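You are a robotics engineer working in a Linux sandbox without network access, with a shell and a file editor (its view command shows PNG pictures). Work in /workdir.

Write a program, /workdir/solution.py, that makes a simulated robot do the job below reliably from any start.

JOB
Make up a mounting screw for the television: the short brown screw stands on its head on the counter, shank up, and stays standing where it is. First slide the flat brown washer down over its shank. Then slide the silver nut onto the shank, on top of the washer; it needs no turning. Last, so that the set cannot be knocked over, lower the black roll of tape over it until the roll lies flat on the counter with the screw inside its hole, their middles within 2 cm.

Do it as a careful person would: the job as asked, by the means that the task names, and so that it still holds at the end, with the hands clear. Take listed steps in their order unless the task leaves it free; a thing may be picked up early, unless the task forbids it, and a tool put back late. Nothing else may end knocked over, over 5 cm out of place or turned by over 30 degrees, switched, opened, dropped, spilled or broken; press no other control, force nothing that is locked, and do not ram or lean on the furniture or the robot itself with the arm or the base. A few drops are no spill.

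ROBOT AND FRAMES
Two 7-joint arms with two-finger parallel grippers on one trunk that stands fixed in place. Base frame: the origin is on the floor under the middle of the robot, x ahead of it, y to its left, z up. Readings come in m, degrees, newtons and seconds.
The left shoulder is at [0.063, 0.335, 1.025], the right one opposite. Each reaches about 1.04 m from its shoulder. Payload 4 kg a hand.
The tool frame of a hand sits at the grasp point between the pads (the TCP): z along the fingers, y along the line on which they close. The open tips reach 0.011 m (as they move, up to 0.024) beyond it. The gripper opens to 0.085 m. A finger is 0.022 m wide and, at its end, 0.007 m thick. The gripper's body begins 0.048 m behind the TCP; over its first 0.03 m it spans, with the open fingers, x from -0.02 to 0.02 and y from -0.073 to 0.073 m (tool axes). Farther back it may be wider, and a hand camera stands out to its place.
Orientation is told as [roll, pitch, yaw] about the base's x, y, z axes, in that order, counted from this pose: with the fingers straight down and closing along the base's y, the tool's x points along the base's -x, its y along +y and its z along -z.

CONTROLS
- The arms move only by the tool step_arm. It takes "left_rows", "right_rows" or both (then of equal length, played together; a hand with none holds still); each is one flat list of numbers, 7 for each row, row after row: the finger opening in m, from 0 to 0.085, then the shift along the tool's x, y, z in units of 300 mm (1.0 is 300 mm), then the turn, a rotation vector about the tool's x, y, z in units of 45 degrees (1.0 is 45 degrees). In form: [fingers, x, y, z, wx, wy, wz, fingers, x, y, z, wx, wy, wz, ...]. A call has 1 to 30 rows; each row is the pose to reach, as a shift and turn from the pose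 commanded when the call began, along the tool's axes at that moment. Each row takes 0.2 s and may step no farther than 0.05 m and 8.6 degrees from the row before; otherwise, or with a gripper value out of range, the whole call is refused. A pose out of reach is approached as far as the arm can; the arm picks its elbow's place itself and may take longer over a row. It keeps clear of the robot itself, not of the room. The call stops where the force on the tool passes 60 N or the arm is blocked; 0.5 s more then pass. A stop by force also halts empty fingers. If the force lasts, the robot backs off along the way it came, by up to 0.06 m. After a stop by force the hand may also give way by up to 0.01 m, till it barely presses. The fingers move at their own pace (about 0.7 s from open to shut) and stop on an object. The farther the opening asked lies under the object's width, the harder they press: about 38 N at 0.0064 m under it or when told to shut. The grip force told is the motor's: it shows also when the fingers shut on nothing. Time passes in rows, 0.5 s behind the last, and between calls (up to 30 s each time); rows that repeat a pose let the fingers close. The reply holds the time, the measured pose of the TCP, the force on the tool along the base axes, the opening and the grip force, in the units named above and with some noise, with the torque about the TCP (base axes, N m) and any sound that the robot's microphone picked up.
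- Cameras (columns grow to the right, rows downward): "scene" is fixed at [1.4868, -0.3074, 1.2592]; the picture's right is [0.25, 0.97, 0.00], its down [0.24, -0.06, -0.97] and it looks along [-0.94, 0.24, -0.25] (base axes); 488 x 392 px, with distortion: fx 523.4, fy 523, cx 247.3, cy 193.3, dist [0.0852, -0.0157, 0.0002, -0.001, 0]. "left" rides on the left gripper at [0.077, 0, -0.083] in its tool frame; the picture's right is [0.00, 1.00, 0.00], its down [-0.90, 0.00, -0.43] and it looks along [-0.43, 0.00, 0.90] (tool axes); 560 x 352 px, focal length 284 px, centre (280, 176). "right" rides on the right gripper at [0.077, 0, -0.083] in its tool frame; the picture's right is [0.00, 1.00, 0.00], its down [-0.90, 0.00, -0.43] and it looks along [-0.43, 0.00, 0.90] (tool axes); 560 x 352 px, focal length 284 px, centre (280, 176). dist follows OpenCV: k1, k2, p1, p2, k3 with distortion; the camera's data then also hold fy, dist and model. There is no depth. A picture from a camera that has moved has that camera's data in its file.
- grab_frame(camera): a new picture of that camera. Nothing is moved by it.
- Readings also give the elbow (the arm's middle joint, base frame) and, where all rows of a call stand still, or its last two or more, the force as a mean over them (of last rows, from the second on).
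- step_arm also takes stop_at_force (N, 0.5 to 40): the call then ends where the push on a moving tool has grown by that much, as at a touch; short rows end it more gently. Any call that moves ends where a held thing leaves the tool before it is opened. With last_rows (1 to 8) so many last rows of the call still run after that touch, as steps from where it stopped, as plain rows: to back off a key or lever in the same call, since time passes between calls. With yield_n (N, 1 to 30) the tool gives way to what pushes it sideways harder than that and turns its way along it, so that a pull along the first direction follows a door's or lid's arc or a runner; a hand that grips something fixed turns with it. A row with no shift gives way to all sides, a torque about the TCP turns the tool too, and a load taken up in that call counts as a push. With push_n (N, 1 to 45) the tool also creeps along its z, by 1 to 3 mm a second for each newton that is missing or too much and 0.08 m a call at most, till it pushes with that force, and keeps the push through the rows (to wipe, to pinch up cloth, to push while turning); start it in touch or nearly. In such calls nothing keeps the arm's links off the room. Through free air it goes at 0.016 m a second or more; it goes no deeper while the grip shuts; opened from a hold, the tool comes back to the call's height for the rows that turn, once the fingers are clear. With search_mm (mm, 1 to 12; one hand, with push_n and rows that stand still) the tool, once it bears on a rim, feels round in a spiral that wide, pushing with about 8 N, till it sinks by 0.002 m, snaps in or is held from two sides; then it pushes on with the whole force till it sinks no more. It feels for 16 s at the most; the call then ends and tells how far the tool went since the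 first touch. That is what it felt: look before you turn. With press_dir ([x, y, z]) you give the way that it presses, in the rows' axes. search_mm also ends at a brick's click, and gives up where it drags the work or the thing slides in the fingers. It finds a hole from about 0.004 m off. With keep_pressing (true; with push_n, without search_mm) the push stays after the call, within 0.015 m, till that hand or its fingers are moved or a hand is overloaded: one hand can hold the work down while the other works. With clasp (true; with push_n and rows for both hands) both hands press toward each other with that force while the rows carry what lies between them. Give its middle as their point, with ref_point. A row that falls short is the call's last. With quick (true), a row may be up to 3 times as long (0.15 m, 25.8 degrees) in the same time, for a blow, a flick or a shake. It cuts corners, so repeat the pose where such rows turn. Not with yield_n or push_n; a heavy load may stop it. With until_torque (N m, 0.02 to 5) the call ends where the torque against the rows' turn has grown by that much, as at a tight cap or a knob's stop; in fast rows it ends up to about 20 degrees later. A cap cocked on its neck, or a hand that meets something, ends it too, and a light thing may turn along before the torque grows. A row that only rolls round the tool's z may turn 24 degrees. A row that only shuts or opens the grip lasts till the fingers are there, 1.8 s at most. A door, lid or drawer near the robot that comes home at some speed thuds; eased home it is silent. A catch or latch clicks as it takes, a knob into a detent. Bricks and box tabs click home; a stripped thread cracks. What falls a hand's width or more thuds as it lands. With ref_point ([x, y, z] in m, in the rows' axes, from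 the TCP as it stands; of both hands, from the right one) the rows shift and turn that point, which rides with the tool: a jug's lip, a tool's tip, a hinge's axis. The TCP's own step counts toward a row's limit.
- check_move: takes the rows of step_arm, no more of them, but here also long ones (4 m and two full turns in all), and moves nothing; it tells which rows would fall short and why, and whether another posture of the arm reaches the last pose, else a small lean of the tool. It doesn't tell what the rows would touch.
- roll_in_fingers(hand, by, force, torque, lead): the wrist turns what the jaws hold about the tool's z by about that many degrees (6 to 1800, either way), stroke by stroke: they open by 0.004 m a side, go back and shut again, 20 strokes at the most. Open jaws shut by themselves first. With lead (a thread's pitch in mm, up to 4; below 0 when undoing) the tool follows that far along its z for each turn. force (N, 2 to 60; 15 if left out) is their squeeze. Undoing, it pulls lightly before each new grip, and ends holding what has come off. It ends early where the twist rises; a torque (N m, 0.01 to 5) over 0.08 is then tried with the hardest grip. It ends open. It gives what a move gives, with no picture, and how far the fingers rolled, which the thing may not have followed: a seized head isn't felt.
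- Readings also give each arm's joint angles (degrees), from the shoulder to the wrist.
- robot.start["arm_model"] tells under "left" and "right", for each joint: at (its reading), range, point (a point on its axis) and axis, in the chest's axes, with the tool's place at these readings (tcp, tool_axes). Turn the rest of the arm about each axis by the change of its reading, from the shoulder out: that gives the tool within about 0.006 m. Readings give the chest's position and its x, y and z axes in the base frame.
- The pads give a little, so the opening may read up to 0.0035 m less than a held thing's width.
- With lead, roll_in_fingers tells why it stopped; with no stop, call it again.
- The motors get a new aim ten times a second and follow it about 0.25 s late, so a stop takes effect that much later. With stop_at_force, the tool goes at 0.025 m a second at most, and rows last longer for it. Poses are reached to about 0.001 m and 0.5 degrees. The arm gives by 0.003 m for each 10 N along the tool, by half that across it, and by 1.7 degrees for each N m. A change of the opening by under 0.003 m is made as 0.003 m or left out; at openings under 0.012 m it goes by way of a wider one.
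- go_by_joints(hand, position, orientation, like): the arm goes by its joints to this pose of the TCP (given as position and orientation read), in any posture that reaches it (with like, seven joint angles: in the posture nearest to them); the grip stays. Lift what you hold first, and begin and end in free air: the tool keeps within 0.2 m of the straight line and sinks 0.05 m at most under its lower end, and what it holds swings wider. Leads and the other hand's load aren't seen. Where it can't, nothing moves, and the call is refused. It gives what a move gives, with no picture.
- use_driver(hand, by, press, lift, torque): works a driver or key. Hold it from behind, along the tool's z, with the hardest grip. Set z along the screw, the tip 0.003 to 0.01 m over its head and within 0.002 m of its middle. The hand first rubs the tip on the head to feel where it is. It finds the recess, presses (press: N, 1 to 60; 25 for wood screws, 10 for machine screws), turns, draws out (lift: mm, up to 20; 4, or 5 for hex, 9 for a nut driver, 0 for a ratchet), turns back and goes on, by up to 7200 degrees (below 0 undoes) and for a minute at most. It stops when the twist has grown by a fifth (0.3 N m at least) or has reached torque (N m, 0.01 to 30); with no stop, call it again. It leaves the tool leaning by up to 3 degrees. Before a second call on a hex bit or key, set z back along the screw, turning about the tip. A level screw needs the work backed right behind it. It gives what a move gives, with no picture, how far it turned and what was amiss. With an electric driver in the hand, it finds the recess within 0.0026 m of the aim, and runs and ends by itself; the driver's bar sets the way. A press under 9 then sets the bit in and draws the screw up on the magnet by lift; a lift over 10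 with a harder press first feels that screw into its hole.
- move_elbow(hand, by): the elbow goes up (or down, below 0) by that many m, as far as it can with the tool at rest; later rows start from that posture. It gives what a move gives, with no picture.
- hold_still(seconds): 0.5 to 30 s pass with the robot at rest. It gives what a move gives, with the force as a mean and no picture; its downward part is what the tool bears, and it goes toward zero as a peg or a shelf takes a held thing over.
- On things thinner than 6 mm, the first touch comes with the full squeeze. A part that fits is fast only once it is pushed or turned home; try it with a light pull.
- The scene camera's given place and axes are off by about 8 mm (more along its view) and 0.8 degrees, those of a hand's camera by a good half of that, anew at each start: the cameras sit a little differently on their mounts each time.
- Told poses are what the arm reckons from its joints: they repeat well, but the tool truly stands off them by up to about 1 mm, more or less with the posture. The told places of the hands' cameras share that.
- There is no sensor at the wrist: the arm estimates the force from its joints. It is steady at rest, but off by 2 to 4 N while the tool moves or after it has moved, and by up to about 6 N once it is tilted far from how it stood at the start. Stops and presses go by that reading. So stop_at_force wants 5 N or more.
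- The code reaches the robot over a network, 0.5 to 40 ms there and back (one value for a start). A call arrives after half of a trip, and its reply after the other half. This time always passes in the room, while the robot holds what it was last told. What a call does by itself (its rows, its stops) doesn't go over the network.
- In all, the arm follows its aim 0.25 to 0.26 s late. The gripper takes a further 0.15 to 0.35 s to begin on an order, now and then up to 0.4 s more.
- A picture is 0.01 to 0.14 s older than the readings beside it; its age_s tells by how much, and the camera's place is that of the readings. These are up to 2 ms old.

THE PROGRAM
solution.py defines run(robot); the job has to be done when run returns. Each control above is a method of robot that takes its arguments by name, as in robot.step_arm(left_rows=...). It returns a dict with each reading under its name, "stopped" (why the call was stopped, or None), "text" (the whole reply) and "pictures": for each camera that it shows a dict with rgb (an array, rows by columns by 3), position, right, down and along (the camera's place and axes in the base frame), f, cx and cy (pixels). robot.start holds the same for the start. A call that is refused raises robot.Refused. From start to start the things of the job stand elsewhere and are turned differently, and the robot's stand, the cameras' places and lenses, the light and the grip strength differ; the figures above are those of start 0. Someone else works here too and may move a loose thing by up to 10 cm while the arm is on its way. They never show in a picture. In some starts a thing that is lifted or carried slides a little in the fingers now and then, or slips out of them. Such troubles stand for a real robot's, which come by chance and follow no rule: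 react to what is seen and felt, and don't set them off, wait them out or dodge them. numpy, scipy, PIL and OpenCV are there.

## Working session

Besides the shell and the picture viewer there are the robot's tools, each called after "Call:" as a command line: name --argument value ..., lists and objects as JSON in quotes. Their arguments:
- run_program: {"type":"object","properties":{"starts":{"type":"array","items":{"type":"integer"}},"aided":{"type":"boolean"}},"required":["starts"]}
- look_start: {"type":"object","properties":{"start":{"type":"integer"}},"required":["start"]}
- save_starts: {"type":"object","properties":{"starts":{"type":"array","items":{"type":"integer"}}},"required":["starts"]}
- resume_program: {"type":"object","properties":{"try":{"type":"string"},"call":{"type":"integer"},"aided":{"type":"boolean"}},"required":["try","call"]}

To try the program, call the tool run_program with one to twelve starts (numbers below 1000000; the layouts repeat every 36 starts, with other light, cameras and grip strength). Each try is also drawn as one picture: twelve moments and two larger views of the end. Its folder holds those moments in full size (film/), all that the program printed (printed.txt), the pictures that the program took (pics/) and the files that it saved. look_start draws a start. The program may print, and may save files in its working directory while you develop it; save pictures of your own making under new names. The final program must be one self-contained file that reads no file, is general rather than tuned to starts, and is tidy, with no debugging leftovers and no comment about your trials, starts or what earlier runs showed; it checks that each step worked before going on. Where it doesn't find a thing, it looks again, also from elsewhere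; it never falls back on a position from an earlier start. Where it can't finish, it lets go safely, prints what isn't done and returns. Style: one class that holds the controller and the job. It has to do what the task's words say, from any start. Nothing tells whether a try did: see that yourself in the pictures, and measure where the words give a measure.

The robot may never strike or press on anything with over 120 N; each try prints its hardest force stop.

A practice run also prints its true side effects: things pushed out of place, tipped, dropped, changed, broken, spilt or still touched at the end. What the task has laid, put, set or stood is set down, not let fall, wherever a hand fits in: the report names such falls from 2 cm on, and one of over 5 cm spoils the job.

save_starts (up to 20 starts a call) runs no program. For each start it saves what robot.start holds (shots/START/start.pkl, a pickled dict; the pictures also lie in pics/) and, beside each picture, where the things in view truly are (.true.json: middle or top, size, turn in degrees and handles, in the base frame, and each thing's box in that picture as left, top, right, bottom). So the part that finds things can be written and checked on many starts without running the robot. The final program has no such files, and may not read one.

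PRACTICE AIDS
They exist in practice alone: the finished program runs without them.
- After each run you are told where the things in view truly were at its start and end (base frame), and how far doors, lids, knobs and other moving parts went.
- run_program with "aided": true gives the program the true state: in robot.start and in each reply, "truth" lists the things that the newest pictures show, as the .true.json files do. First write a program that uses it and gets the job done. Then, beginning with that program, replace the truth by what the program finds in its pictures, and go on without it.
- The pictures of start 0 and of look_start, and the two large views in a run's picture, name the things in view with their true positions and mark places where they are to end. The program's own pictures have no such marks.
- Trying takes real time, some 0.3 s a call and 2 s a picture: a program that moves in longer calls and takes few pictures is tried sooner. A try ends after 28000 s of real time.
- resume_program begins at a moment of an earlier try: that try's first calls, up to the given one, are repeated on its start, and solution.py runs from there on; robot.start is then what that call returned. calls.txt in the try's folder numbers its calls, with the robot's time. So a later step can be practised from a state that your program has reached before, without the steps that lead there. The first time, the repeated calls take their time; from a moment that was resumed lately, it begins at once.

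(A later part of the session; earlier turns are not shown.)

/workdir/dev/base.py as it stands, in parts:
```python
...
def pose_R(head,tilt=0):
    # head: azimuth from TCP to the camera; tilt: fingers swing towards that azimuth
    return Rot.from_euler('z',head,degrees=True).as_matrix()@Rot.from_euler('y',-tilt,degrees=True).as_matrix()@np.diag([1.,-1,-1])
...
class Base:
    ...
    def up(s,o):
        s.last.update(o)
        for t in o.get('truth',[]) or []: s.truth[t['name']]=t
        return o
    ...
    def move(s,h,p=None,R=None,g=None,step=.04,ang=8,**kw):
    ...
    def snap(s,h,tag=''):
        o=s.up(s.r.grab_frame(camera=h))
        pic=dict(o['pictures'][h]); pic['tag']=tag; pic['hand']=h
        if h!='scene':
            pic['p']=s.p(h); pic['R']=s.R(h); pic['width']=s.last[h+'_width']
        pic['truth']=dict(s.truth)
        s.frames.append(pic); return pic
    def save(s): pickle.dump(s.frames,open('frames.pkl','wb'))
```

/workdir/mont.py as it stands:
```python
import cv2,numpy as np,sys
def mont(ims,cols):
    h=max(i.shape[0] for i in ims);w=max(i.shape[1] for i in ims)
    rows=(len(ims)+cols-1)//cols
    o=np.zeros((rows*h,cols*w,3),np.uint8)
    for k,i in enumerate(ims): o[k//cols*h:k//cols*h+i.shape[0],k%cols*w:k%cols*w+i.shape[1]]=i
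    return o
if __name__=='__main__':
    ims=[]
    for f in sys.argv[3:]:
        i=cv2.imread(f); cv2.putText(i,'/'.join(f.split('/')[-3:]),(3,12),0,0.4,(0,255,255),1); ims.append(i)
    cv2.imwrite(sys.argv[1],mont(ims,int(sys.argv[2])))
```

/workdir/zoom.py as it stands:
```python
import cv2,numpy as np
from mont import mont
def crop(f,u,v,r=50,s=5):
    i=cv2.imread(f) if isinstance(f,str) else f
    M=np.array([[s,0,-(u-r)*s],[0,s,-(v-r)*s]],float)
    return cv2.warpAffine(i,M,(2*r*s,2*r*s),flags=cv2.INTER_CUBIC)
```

View /workdir/view/a.png

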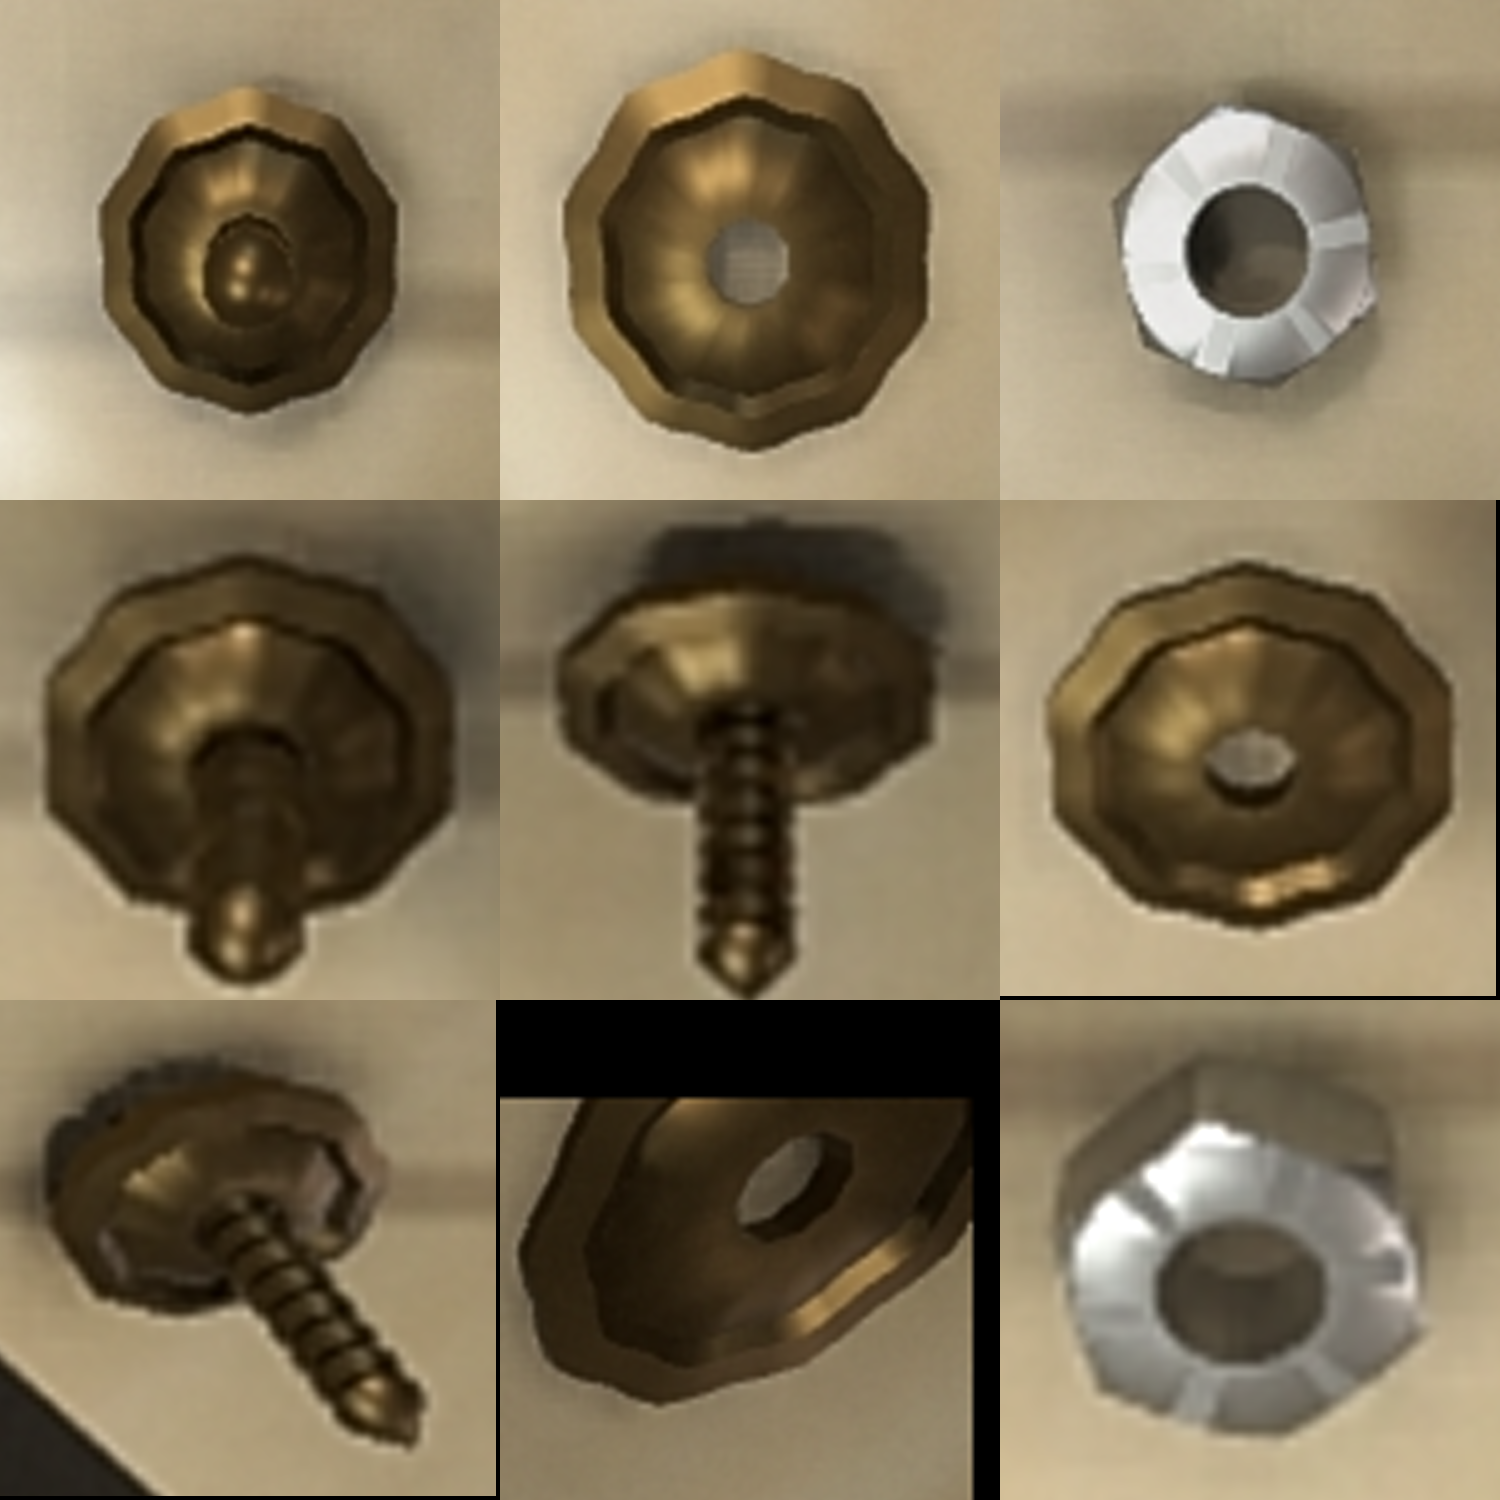

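```bash
cd /workdir; cat > dev/e2.py <<'E'
def run(robot):
    b=Base(robot); h='left'
    T={k:np.array(b.truth[n]['centre']) for k,n in dict(w='tube washer',s='tube screw',n='nut',t='insulating tape').items()}
    b.move(h,[.45,.2,1.12],pose_R(-90))
    b.move(h,[.5,.2,1.05],pose_R(0))
    for k in 'swn':
        c=T[k]
        for hd,tl,dx,dy,z in [(0,0,0,0,.95),(-60,0,0,0,.945),(-120,0,0,0,.945),(-60,0,-.07,0,.94),(0,0,-.07,0,.935),(0,0,-.03,0.06,.94),(0,0,-.03,-.06,.94),(60,0,0,0,.945),(120,0,0,0,.945),(60,-20,.02,0,.95),(0,-20,.01,0,.95),(0,0,0,0,1.0)]:
            R=pose_R(hd,tl); Rz=pose_R(hd)
            b.move(h,np.array([c[0],c[1],z])+Rz@[dx,dy,0],R); b.snap(h,k)
    print('servo')
    def servo(p,R,n=4):
        for i in range(n): b.move(h,p,R)
    for k,g0,g1,hd in (('w',.036,.018,0),('n',.028,.008,131-120+30)):
        c=T[k]; R=pose_R(hd)
        b.move(h,[c[0],c[1],.95],R,g=g0)
        servo([c[0],c[1],.93],R); b.snap(h,k+'pre')
        o=b.move(h,[c[0],c[1],.915],R,step=.002,stop_at_force=5)
        z=b.p(h)[2]
        b.move(h,[c[0],c[1],z+.001],R); b.snap(h,k+'low')
        b.move(h,g=g1); b.move(h);b.snap(h,k+'shut')
        b.move(h,[c[0],c[1],z+.03],R); b.snap(h,k+'held')
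        s=T['s']
        b.move(h,[s[0]-.03,s[1],z+.03],R); b.snap(h,k+'held')
        b.move(h,[s[0],s[1],z+.03],R); b.snap(h,k+'held')
        b.move(h,[s[0],s[1],z+.05],R); b.snap(h,k+'held')
        b.move(h,[c[0],c[1],z+.03],R)
        o=b.move(h,[c[0],c[1],z-.003],R,step=.004,stop_at_force=5)
        b.move(h,g=g0); b.move(h,[c[0],c[1],.95],R); b.snap(h,k+'post')
    b.move(h,[.45,.35,1.1],g=.085)
    h='right'; c=T['t']
    b.move(h,[.5,-.25,1.12],pose_R(90))
    b.move(h,[.6,-.25,1.05],pose_R(0,20))
    for hd,tl,dx,dy,z in [(0,40,0,0,1.0),(0,40,0,0,.96),(-40,35,0,0,.96),(40,35,0,0,.96),(0,10,0,0,.96),(0,30,-.04,.05,.97),(0,30,-.04,-.05,.97),(0,40,0,0,.97)]:
        R=pose_R(hd,tl); Rz=pose_R(hd)
        b.move(h,np.array([c[0],c[1],z])+Rz@[dx,dy,0],R); b.snap(h,'t')
    R=pose_R(0,40); a=R[:,2]
    p=np.array([c[0],c[1],.909])-.008*a+[0,0,.008]
    b.move(h,p,R,step=.01,stop_at_force=8); b.snap(h,'tlow')
    b.move(h,g=.05); b.move(h); b.snap(h,'tshut')
    b.move(h,p+[0,0,.03]); b.snap(h,'theld')
    b.move(h,p+[0,0,-.003],R,step=.005,stop_at_force=6)
    b.move(h,g=.085); b.move(h,p+[0,0,.05]); b.snap(h,'tpost')
    b.save()
E
cat dev/base.py dev/e2.py > solution.py
```

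```text
(no output)
```

Call:
run_program --starts '[0]' --aided true

```text
start 0: the program ran to its end; ended at 148 s after 154 calls; force stops 0; side effects: none; picture: runs/004_start0/film.png
truly, at the start (base frame, m): tube washer middle [0.606, 0.117, 0.901], turned 55.0 degrees; tube screw middle [0.501, 0.189, 0.911], turned -90.0 degrees; nut middle [0.489, 0.061, 0.904], turned 131.0 degrees; insulating tape middle [0.743, -0.255, 0.909], turned -43.0 degrees; counter front strip top [0.56, 0.075, 0.9], turned -90.0 degrees
truly, at the end (base frame, m): tube washer middle [0.607, 0.117, 0.901], turned 54.0 degrees; tube screw middle [0.501, 0.189, 0.911], turned -90.0 degrees; nut middle [0.489, 0.061, 0.904], turned 131.0 degrees; insulating tape middle [0.743, -0.255, 0.909], turned -44.0 degrees; counter front strip top [0.56, 0.075, 0.9], turned -90.0 degrees; steel parts dish middle [0.8, -0.5, 0.921], turned -90.0 degrees; enamel mug middle [0.52, -0.555, 0.94], turned -180.0 degrees; dusting brush middle [0.97, -0.55, 0.908], turned -86.0 degrees; medium spare capacitor middle [1.07, -0.045, 0.915], turned 50.0 degrees; large spare capacitor middle [1.1, -0.015, 0.92], turned -20.0 degrees; large spare capacitor middle [1.085, 0.02, 0.92], turned -90.0 degrees
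 1.5] w 0.0853 0.0 j [16.0, 33.5, 11.2, 91.6, -1.0, 15.8, -8.2] None [] 128.3
move right [ 0.743 -0.255  0.96 ] -> [0.7432, -0.2553, 0.9604] [0.0, 35.2, 139.9] F [0.3, 0.6, 0.3] w 0.0853 0.1 j [40.6, 48.2, 45.1, 70.2, -5.7, 48.3, -50.6] None [] 130.1
move right [ 0.743 -0.255  0.96 ] -> [0.7425, -0.2555, 0.9599] [0.0, 35.2, -139.7] F [1.3, -1.3, 0.8] w 0.0853 0.0 j [-18.1, 41.9, -25.3, 76.3, -10.7, 38.3, 49.9] None [] 132.9
move right [ 0.743 -0.255  0.96 ] -> [0.7424, -0.2556, 0.9591] [-0.1, 9.9, 179.5] F [-0.6, -1.0, 0.6] w 0.0853 0.0 j [8.0, 49.7, 3.8, 46.3, -2.0, 74.3, -5.9] None [] 134.6
move right [ 0.703 -0.305  0.97 ] -> [0.7042, -0.3047, 0.9702] [0.1, 29.8, -179.7] F [1.3, 0.0, 1.2] w 0.0853 0.1 j [4.9, 30.5, 3.2, 87.7, -0.7, 32.1, -1.8] None [] 136.0
move right [ 0.703 -0.205  0.97 ] -> [0.7027, -0.2051, 0.9705] [0.3, 29.8, -179.8] F [1.3, -1.4, 0.6] w 0.0853 0.0 j [19.9, 32.2, 9.1, 84.8, 3.4, 34.4, -15.6] None [] 137.2
move right [ 0.743 -0.255  0.97 ] -> [0.7426, -0.2537, 0.9691] [-0.2, 40.0, -180.0] F [0.7, -0.2, -0.1] w 0.0853 0.1 j [13.8, 32.6, 8.0, 90.9, 3.5, 17.1, -11.5] None [] 138.2
move right [ 0.7379 -0.255   0.9231] -> [0.7385, -0.2557, 0.9236] [-0.1, 40.1, -179.9] F [1.2, 1.6, 0.8] w 0.0853 0.1 j [14.3, 35.9, 8.7, 95.1, 3.5, 9.7, -12.1] None [] 140.6
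move right [ 0.7385 -0.2557  0.9236] -> [0.7384, -0.2556, 0.9239] [0.0, 40.1, -179.9] F [1.2, 1.5, 1.3] w 0.0601 33.8 j [14.3, 35.9, 8.8, 95.1, 3.5, 9.6, -12.2] None [] 142.0
move right [ 0.7384 -0.2556  0.9239] -> [0.7384, -0.2556, 0.9239] [0.0, 40.1, -179.9] F [1.1, 1.6, 1.2] w 0.0601 33.5 j [14.3, 35.9, 8.8, 95.1, 3.5, 9.6, -12.2] None [] 142.7
move right [ 0.7379 -0.255   0.9531] -> [0.7375, -0.2555, 0.9533] [-0.1, 40.1, -180.0] F [0.6, 1.5, 0.5] w 0.0601 33.5 j [14.2, 33.2, 8.5, 93.3, 3.5, 14.0, -11.8] None [] 143.5
move right [ 0.7379 -0.255   0.9201] -> [0.7383, -0.2547, 0.9237] [0.0, 40.0, -179.9] F [0.5, 0.4, 2.5] w 0.0601 33.2 j [14.4, 35.9, 8.9, 95.0, 3.4, 9.8, -12.2] stopped in row 7 (right hand): the force on the tool changed by as much as was asked; the commanded pose now lies on the row's line, as far along as the tool got [] 145.8
move right [ 0.7383 -0.2547  0.9237] -> [0.7382, -0.2546, 0.9236] [0.0, 40.0, 179.6] F [0.8, 0.9, 1.0] w 0.0853 0.0 j [15.2, 35.9, 9.7, 95.0, 3.3, 9.9, -12.8] None [] 147.0
move right [ 0.7379 -0.255   0.9731] -> [0.7377, -0.2552, 0.9731] [0.0, 40.0, 179.6] F [1.5, 0.8, 0.9] w 0.0853 0.1 j [14.8, 31.8, 9.2, 91.6, 3.4, 17.4, -12.0] None [] 147.9
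```

```bash
cd /workdir; sed -n '/servo/,$p' runs/004_start0/printed.txt | sed 's/ j \[[^]]*\]//; s/: the force on.*got//' | head -40; python3 -c "
from zoom import *
import pickle
F=pickle.load(open('runs/004_start0/frames.pkl','rb'))
ims=[]
for i,f in enumerate(F):
    if len(f['tag'])>1:
        im=cv2.cvtColor(f['rgb'],cv2.COLOR_RGB2BGR)
        c=crop(im,280,225,60,3) if f['tag'][0]!='t' else crop(im,280,230,90,2)
        cv2.putText(c,str(i)+f['tag'],(3,14),0,.5,(0,255,255)); ims.append(c)
cv2.imwrite('view/a.png',mont(ims,5))"
```

```text
servo
move left [0.606 0.117 0.95 ] -> [0.606, 0.1165, 0.951] [0.1, 0.1, 180.0] F [-1.3, 1.2, -0.8] w 0.0364 0.0 None [] 79.1
move left [0.606 0.117 0.93 ] -> [0.6059, 0.1171, 0.9293] [-0.5, -0.2, 180.0] F [-0.1, -0.4, -0.9] w 0.0364 0.0 None [] 79.9
move left [0.606 0.117 0.93 ] -> [0.6064, 0.1175, 0.9303] [0.1, 0.2, -180.0] F [1.1, -1.6, -0.1] w 0.0364 0.0 None [] 80.7
move left [0.606 0.117 0.93 ] -> [0.6059, 0.1165, 0.9307] [0.1, 0.2, 180.0] F [1.0, -1.6, 0.6] w 0.0364 0.1 None [] 81.4
move left [0.606 0.117 0.93 ] -> [0.6057, 0.1171, 0.9294] [0.0, -0.3, 180.0] F [-0.7, -1.4, -0.5] w 0.0364 0.0 None [] 82.1
move left [0.606 0.117 0.915] -> [0.6065, 0.1171, 0.923] [0.0, -0.1, 180.0] F [-0.1, 0.3, -0.4] w 0.0364 0.0 stopped in row 7 (left hand) [] 84.1
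move left [0.606 0.117 0.924] -> [0.6053, 0.1173, 0.9238] [0.1, -0.1, 180.0] F [-0.8, -0.7, -1.9] w 0.0364 0.1 None [] 84.8
move left [0.6053 0.1173 0.9238] -> [0.6053, 0.1173, 0.924] [0.1, -0.1, 180.0] F [-0.8, -0.5, -1.7] w 0.0265 37.2 None [] 86.7
move left [0.6053 0.1173 0.924 ] -> [0.6053, 0.1173, 0.924] [0.1, -0.1, 180.0] F [-0.8, -0.6, -1.7] w 0.0265 37.3 None [] 87.5
move left [0.606 0.117 0.953] -> [0.6058, 0.1163, 0.9523] [-0.2, 0.2, -179.9] F [-0.2, -0.4, -1.7] w 0.0265 37.0 None [] 88.3
move left [0.471 0.189 0.953] -> [0.472, 0.1886, 0.9532] [0.2, 0.0, -180.0] F [0.7, 0.5, -1.5] w 0.026 35.8 None [] 90.5
move left [0.501 0.189 0.953] -> [0.4998, 0.189, 0.9536] [0.2, 0.0, -180.0] F [0.1, -0.8, -2.2] w 0.026 35.5 None [] 92.0
move left [0.501 0.189 0.973] -> [0.5009, 0.1893, 0.9731] [-0.3, 0.1, -180.0] F [-0.9, 0.3, -2.4] w 0.026 36.1 None [] 92.8
move left [0.606 0.117 0.953] -> [0.6067, 0.117, 0.9529] [-0.1, -0.2, -180.0] F [0.3, -0.2, -0.7] w 0.026 36.3 None [] 94.1
move left [0.606 0.117 0.92 ] -> [0.6062, 0.1171, 0.9247] [0.1, 0.0, 179.9] F [-0.7, 0.0, -1.2] w 0.026 36.1 stopped in row 9 (left hand) [] 96.7
move left [0.6062 0.1171 0.9247] -> [0.6062, 0.1171, 0.9246] [0.1, 0.0, 179.9] F [-0.1, -0.9, -1.1] w 0.0364 0.1 None [] 97.9
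move left [0.606 0.117 0.95 ] -> [0.6061, 0.1166, 0.95] [0.1, 0.1, 180.0] F [-0.9, -0.7, -2.0] w 0.0364 0.0 None [] 98.6
move left [0.489 0.061 0.95 ] -> [0.4887, 0.0614, 0.9502] [0.1, 0.2, -138.9] F [0.7, -0.9, -1.1] w 0.0284 0.0 None [] 100.4
move left [0.489 0.061 0.93 ] -> [0.4893, 0.0608, 0.9296] [-0.2, -0.1, -139.1] F [-0.9, -0.5, -1.5] w 0.0284 0.0 None [] 101.1
move left [0.489 0.061 0.93 ] -> [0.4891, 0.0609, 0.9298] [-0.2, -0.1, -139.1] F [-1.0, -0.3, -1.8] w 0.0284 0.2 None [] 101.8
move left [0.489 0.061 0.93 ] -> [0.4889, 0.061, 0.9299] [0.2, 0.1, -138.6] F [-0.7, -2.2, -1.5] w 0.0284 0.1 None [] 102.6
move left [0.489 0.061 0.93 ] -> [0.489, 0.061, 0.9299] [0.2, 0.1, -139.1] F [-1.2, -0.3, -1.2] w 0.0284 0.0 None [] 103.3
move left [0.489 0.061 0.915] -> [0.4893, 0.0605, 0.9238] [-0.1, -0.1, -139.1] F [-1.0, -1.1, 1.2] w 0.0284 0.1 stopped in row 6 (left hand) [] 105.1
move left [0.489  0.061  0.9248] -> [0.4883, 0.061, 0.9246] [-0.2, -0.1, -139.1] F [0.6, -1.5, -1.3] w 0.0284 0.0 None [] 105.9
move left [0.4883 0.061  0.9246] -> [0.4886, 0.0616, 0.9249] [-0.1, -0.1, -139.1] F [-1.2, -1.5, -0.5] w 0.0188 32.8 None [] 107.2
move left [0.4886 0.0616 0.9249] -> [0.4886, 0.0616, 0.9249] [-0.1, -0.1, -139.1] F [-0.9, -1.4, -0.5] w 0.0188 33.2 None [] 108.0
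move left [0.489  0.061  0.9538] -> [0.4884, 0.0607, 0.9539] [0.2, 0.2, -139.0] F [0.1, -1.2, -2.3] w 0.0188 33.6 None [] 108.8
move left [0.471  0.189  0.9538] -> [0.4715, 0.189, 0.9538] [0.1, -0.2, -138.6] F [0.5, -2.0, -1.6] w 0.0188 32.9 None [] 110.1
move left [0.501  0.189  0.9538] -> [0.5001, 0.1884, 0.9529] [0.0, -0.2, -139.1] F [-1.1, -1.3, -1.2] w 0.0188 33.6 None [] 111.0
move left [0.501  0.189  0.9738] -> [0.5017, 0.1889, 0.9742] [-0.3, 0.3, -139.1] F [0.8, 0.4, -0.9] w 0.0188 33.6 None [] 111.8
move left [0.489  0.061  0.9538] -> [0.4888, 0.0606, 0.9544] [-0.1, 0.1, -139.0] F [2.2, 0.1, -1.7] w 0.0188 33.0 None [] 113.2
move left [0.489  0.061  0.9208] -> [0.4891, 0.0613, 0.925] [-0.1, 0.1, -139.1] F [-0.2, -0.1, -0.8] w 0.0188 32.5 stopped in row 9 (left hand) [] 115.7
move left [0.4891 0.0613 0.925 ] -> [0.4892, 0.0614, 0.925] [0.2, -0.3, -139.1] F [-0.8, 0.9, -1.8] w 0.0276 0.0 None [] 116.8
move left [0.489 0.061 0.95 ] -> [0.4886, 0.0607, 0.95] [0.0, 0.1, -139.1] F [-0.2, 0.6, -2.8] w 0.0276 0.0 None [] 117.7
move left [0.45 0.35 1.1 ] -> [0.4489, 0.3501, 1.1005] [0.4, 0.2, -139.1] F [-0.8, 1.9, -3.0] w 0.0848 0.0 None [] 120.1
move right [ 0.5  -0.25  1.12] -> [0.5007, -0.2499, 1.12] [0.0, 0.0, -90.0] F [1.0, 0.3, 1.3] w 0.0853 0.1 None [] 123.0
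move right [ 0.6  -0.25  1.05] -> [0.5992, -0.2497, 1.0495] [-0.1, 20.0, 179.8] F [0.2, -0.2, 1.4] w 0.0853 0.1 None [] 126.0
move right [ 0.743 -0.255  1.   ] -> [0.7432, -0.2555, 1.0006] [0.1, 39.8, -179.6] F [1.6, -1.9, 1.8] w 0.0853 0.1 None [] 127.3
move right [ 0.743 -0.255  0.96 ] -> [0.7432, -0.254, 0.96] [0.1, 40.1, 179.9] F [-0.3, -1.0, 1.5] w 0.0853 0.0 None [] 128.3
```

View /workdir/view/a.png

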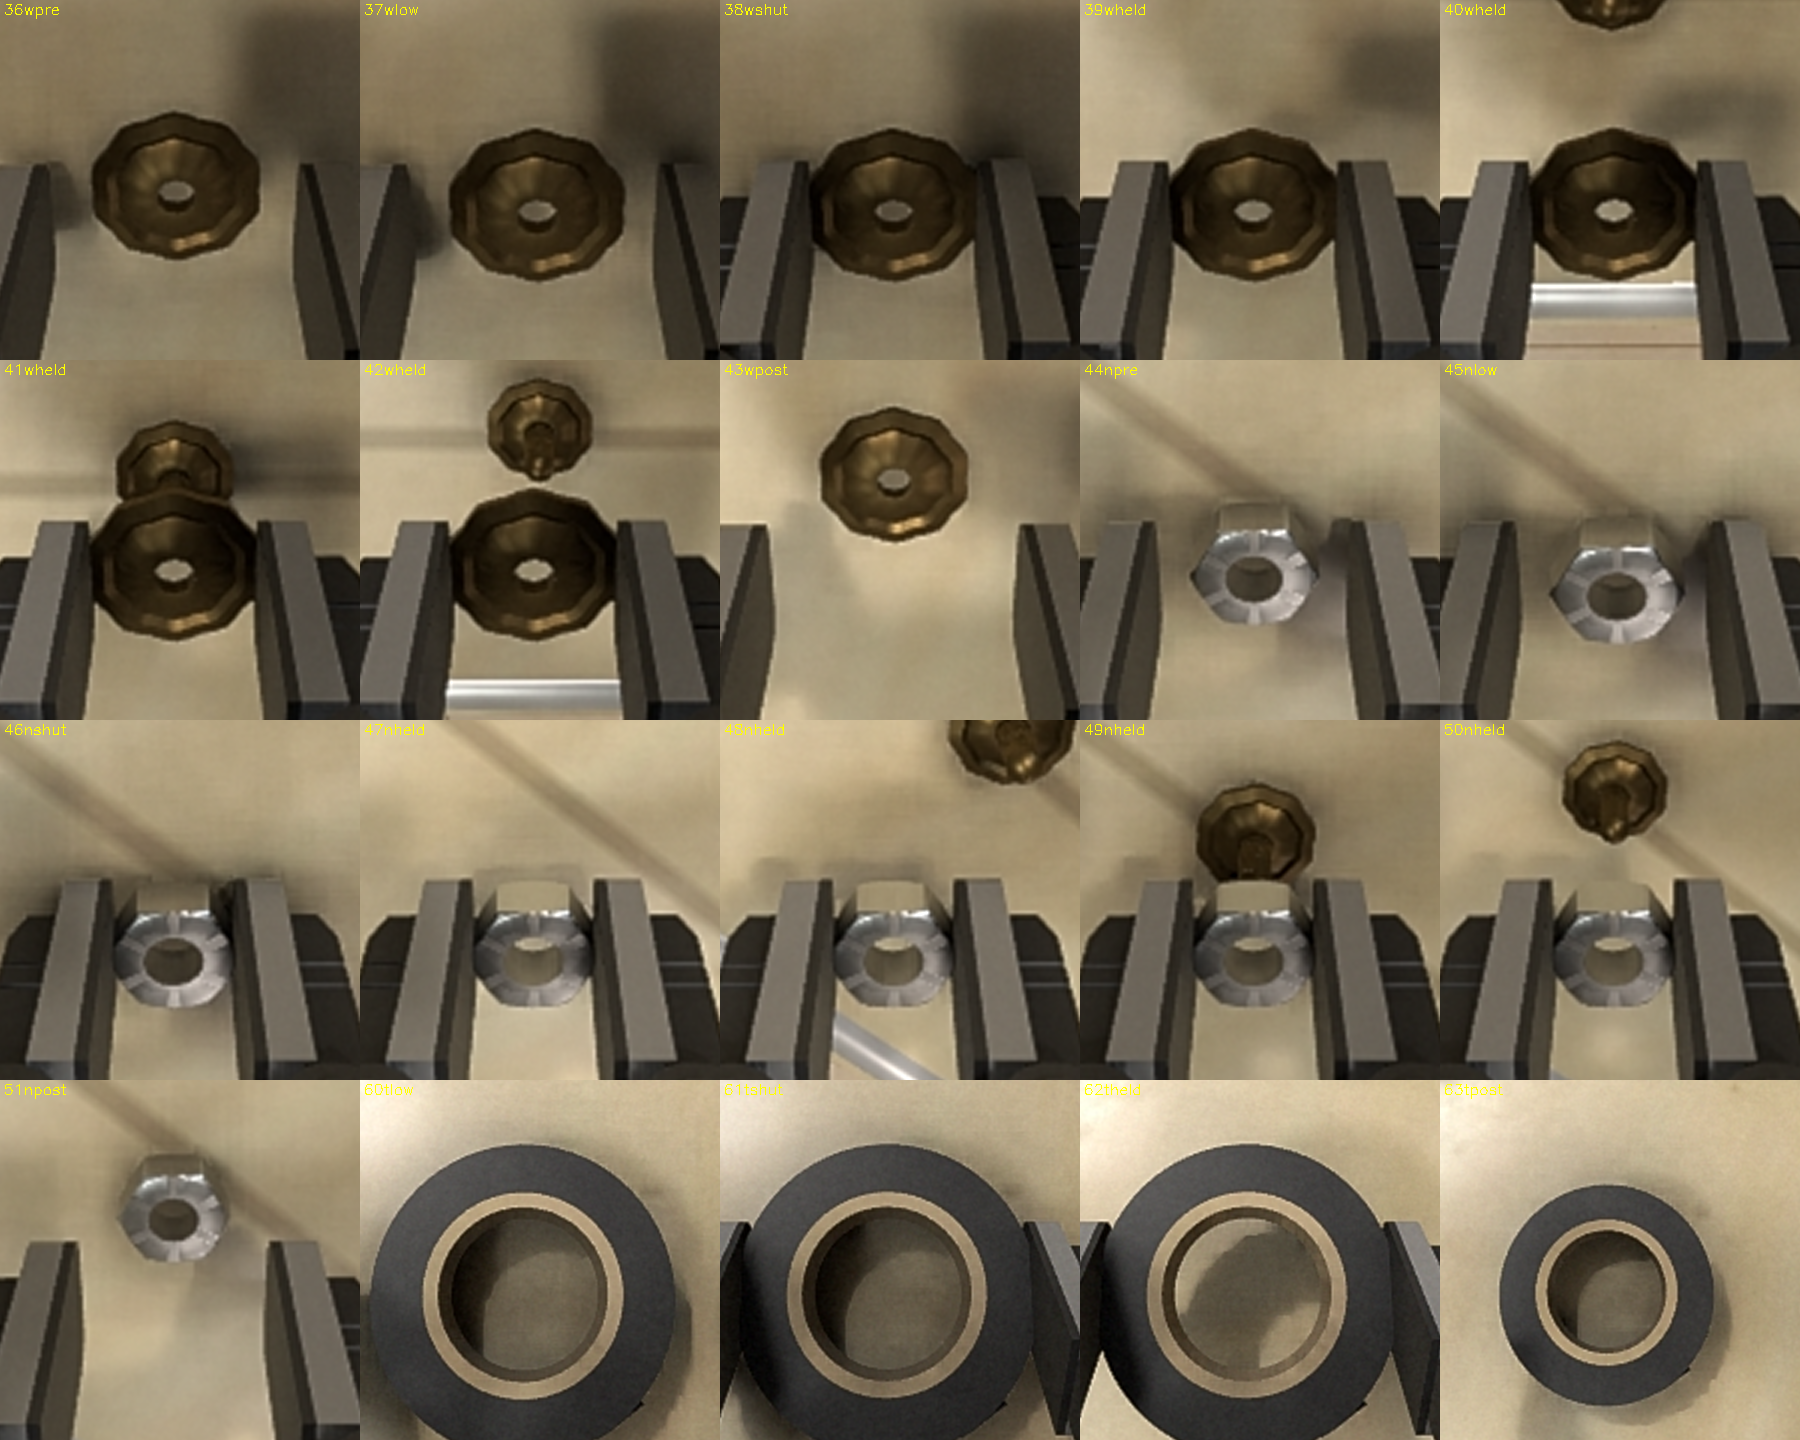

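```bash
cd /workdir; cat > dev/e3.py <<'E'
def run(robot):
    b=Base(robot); h='left'
    b.move(h,[.45,.2,1.12],pose_R(-90))
    b.move(h,[.55,.25,1.0],pose_R(0),g=.026)
    cmd=np.zeros(3); p0=b.p(h)
    def rel(d,n=1,**kw):
        nonlocal cmd
        d=np.array(d)/1000.; cmd=cmd+d
        t=pose_R(0).T@d; rows=[]
        for i in range(1,n+1): rows+=[.026,*(t*i/n/.3),0,0,0]
        o=b.up(robot.step_arm(left_rows=[float(x) for x in rows],**kw))
        print((d*1000).round(2),'err',((b.p(h)-p0-cmd)*1000).round(1),o[h+'_orientation'],o[h+'_wrist_force'],o[h+'_joint angles'],o['t'],o['stopped'])
    for i in range(8): rel([0,0,-2])
    print()
    for i in range(8): rel([0.2,0,0])
    for i in range(8): rel([-0.2,0,0])
    print()
    for i in range(8): rel([0,0.2,0])
    for i in range(8): rel([0,-0.2,0])
    print()
    rel([0,0,20],2)
    for i in range(4): rel([0,0,-2])
    for i in range(4): rel([0.2,0,-1])
    for i in range(4): rel([-0.2,0,-1])
    for i in range(4): rel([0,.2,-1])
    for i in range(4): rel([0,-.2,-1])
    print()
    rel([0,0,30],2)
    for i in range(8): rel([0,0,-3],3,stop_at_force=5)
    print()
    rel([0,0,30],2)
    for i in range(3): rel([0,0,-10],10,stop_at_force=5)
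    for i in range(3):
        o=b.up(robot.hold_still(seconds=2)); print(((b.p(h)-p0-cmd)*1000).round(1),o[h+'_orientation'])
E
cat dev/base.py dev/e3.py > solution.py
```

```text
(no output)
```

Call:
run_program --starts '[0]' --aided true

```text
start 0: the program ran to its end; ended at 77 s after 79 calls; force stops 0; side effects: none; picture: runs/005_start0/film.png
truly, at the start (base frame, m): tube washer middle [0.606, 0.117, 0.901], turned 55.0 degrees; tube screw middle [0.501, 0.189, 0.911], turned -90.0 degrees; nut middle [0.489, 0.061, 0.904], turned 131.0 degrees; insulating tape middle [0.743, -0.255, 0.909], turned -43.0 degrees; counter front strip top [0.56, 0.075, 0.9], turned -90.0 degrees
truly, at the end (base frame, m): tube washer middle [0.606, 0.117, 0.901], turned 55.0 degrees; tube screw middle [0.501, 0.189, 0.911], turned -90.0 degrees; nut middle [0.489, 0.061, 0.904], turned 131.0 degrees; insulating tape middle [0.743, -0.255, 0.909], turned -43.0 degrees; counter front strip top [0.56, 0.075, 0.9], turned -90.0 degrees; flat screwdriver middle [0.877, 0.437, 0.912], turned 32.0 degrees; black rag middle [0.954, 0.153, 0.91], its own corners [[0.798, 0.169, 0.903], [0.947, 0.005, 0.903], [1.113, 0.16, 0.901], [0.953, 0.204, 0.908]], 60% lying open
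] 46.5 None
[ 0.   0.2 -1. ] err [ 0.6 -0.6  0.4] [0.3, 0.2, 179.8] [0.7, 0.1, -0.2] [28.8, 29.8, 32.3, 81.7, -16.5, 72.8, 5.1] 47.2 None
[ 0.   0.2 -1. ] err [ 0.3 -0.6  0.5] [0.3, 0.2, 179.8] [-0.2, 0.2, 0.3] [28.8, 29.9, 32.2, 81.9, -16.5, 72.6, 5.1] 48.0 None
[ 0.  -0.2 -1. ] err [ 0.4 -0.3  0.2] [0.3, 0.3, 179.8] [-1.0, -0.3, 0.9] [28.8, 29.9, 32.2, 82.0, -16.6, 72.5, 5.1] 48.7 None
[ 0.  -0.2 -1. ] err [ 0.4 -0.2  0.1] [0.3, 0.3, 179.8] [1.1, -1.0, -0.7] [28.8, 30.0, 32.2, 82.1, -16.6, 72.3, 5.2] 49.5 None
[ 0.  -0.2 -1. ] err [ 0.2 -1.1  0.8] [0.3, 0.2, 179.7] [-0.1, 0.4, -1.4] [28.9, 30.0, 32.2, 82.2, -16.6, 72.3, 5.0] 50.2 None
[ 0.  -0.2 -1. ] err [ 0.2 -0.8  0.7] [0.3, 0.3, 179.8] [1.1, -1.1, -1.7] [28.9, 30.0, 32.1, 82.3, -16.6, 72.1, 5.1] 50.9 None

[ 0.  0. 30.] err [ 0.4 -0.5  0.7] [0.3, 0.3, 179.8] [-0.6, 0.5, -1.1] [28.7, 28.7, 32.3, 78.6, -15.6, 76.8, 4.1] 52.0 None
[ 0.  0. -3.] err [ 0.1 -0.8  0.5] [0.3, 0.2, 179.7] [-0.1, 0.9, -0.4] [28.7, 28.8, 32.2, 79.0, -15.7, 76.3, 4.2] 53.1 None
[ 0.  0. -3.] err [ 0.5 -0.6  0.3] [0.4, 0.3, 179.8] [-0.4, 0.5, -1.2] [28.7, 29.0, 32.1, 79.4, -15.8, 75.7, 4.3] 54.3 None
[ 0.  0. -3.] err [ 0.7 -0.8  1. ] [0.3, 0.2, 179.8] [-0.4, -0.6, -2.2] [28.7, 29.1, 32.1, 79.6, -15.8, 75.4, 4.3] 55.4 None
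[ 0.  0. -3.] err [ 0.5 -0.7  0.2] [0.4, 0.2, 179.8] [0.3, -0.4, 1.6] [28.6, 29.2, 32.0, 80.1, -15.9, 74.8, 4.4] 56.5 None
[ 0.  0. -3.] err [ 0.7 -0.7  0.8] [0.3, 0.2, 179.8] [0.1, 0.0, -0.3] [28.6, 29.4, 31.9, 80.4, -16.0, 74.4, 4.5] 57.7 None
[ 0.  0. -3.] err [ 0.7 -1.   0.1] [0.3, 0.2, 179.8] [-0.9, -1.7, -0.6] [28.6, 29.5, 31.8, 80.8, -16.0, 73.9, 4.5] 58.8 None
[ 0.  0. -3.] err [ 0.7 -0.8  1.1] [0.3, 0.2, 179.8] [0.2, 0.3, 0.3] [28.5, 29.6, 31.8, 81.1, -16.1, 73.5, 4.6] 60.0 None
[ 0.  0. -3.] err [-0.  -0.5 -0.1] [0.3, 0.2, 179.8] [0.5, -0.8, -2.1] [28.5, 29.7, 31.6, 81.6, -16.2, 72.9, 4.7] 61.1 None

[ 0.  0. 30.] err [ 0.4 -0.4  0.7] [0.3, 0.3, 179.8] [0.5, -0.9, -2.2] [28.4, 28.4, 31.8, 77.8, -15.2, 77.6, 3.7] 62.2 None
[  0.   0. -10.] err [ 0.5 -0.3  0.6] [0.3, 0.2, 179.7] [-2.1, -0.8, -2.6] [28.3, 28.8, 31.6, 79.1, -15.4, 76.1, 4.0] 64.7 None
[  0.   0. -10.] err [ 0.4 -0.6  0.6] [0.3, 0.2, 179.7] [-1.3, -0.4, 1.8] [28.2, 29.2, 31.3, 80.3, -15.6, 74.5, 4.2] 67.2 None
[  0.   0. -10.] err [ 0.1 -0.5  0.2] [0.3, 0.2, 179.8] [-1.1, -1.8, -0.8] [28.2, 29.6, 31.0, 81.6, -15.8, 72.8, 4.4] 69.8 None
[ 0.2 -0.4  0.4] [0.3, 0.3, 179.8]
[ 0.2 -0.4  0.4] [0.3, 0.3, 179.8]
[ 0.2 -0.4  0.4] [0.3, 0.3, 179.8]
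```

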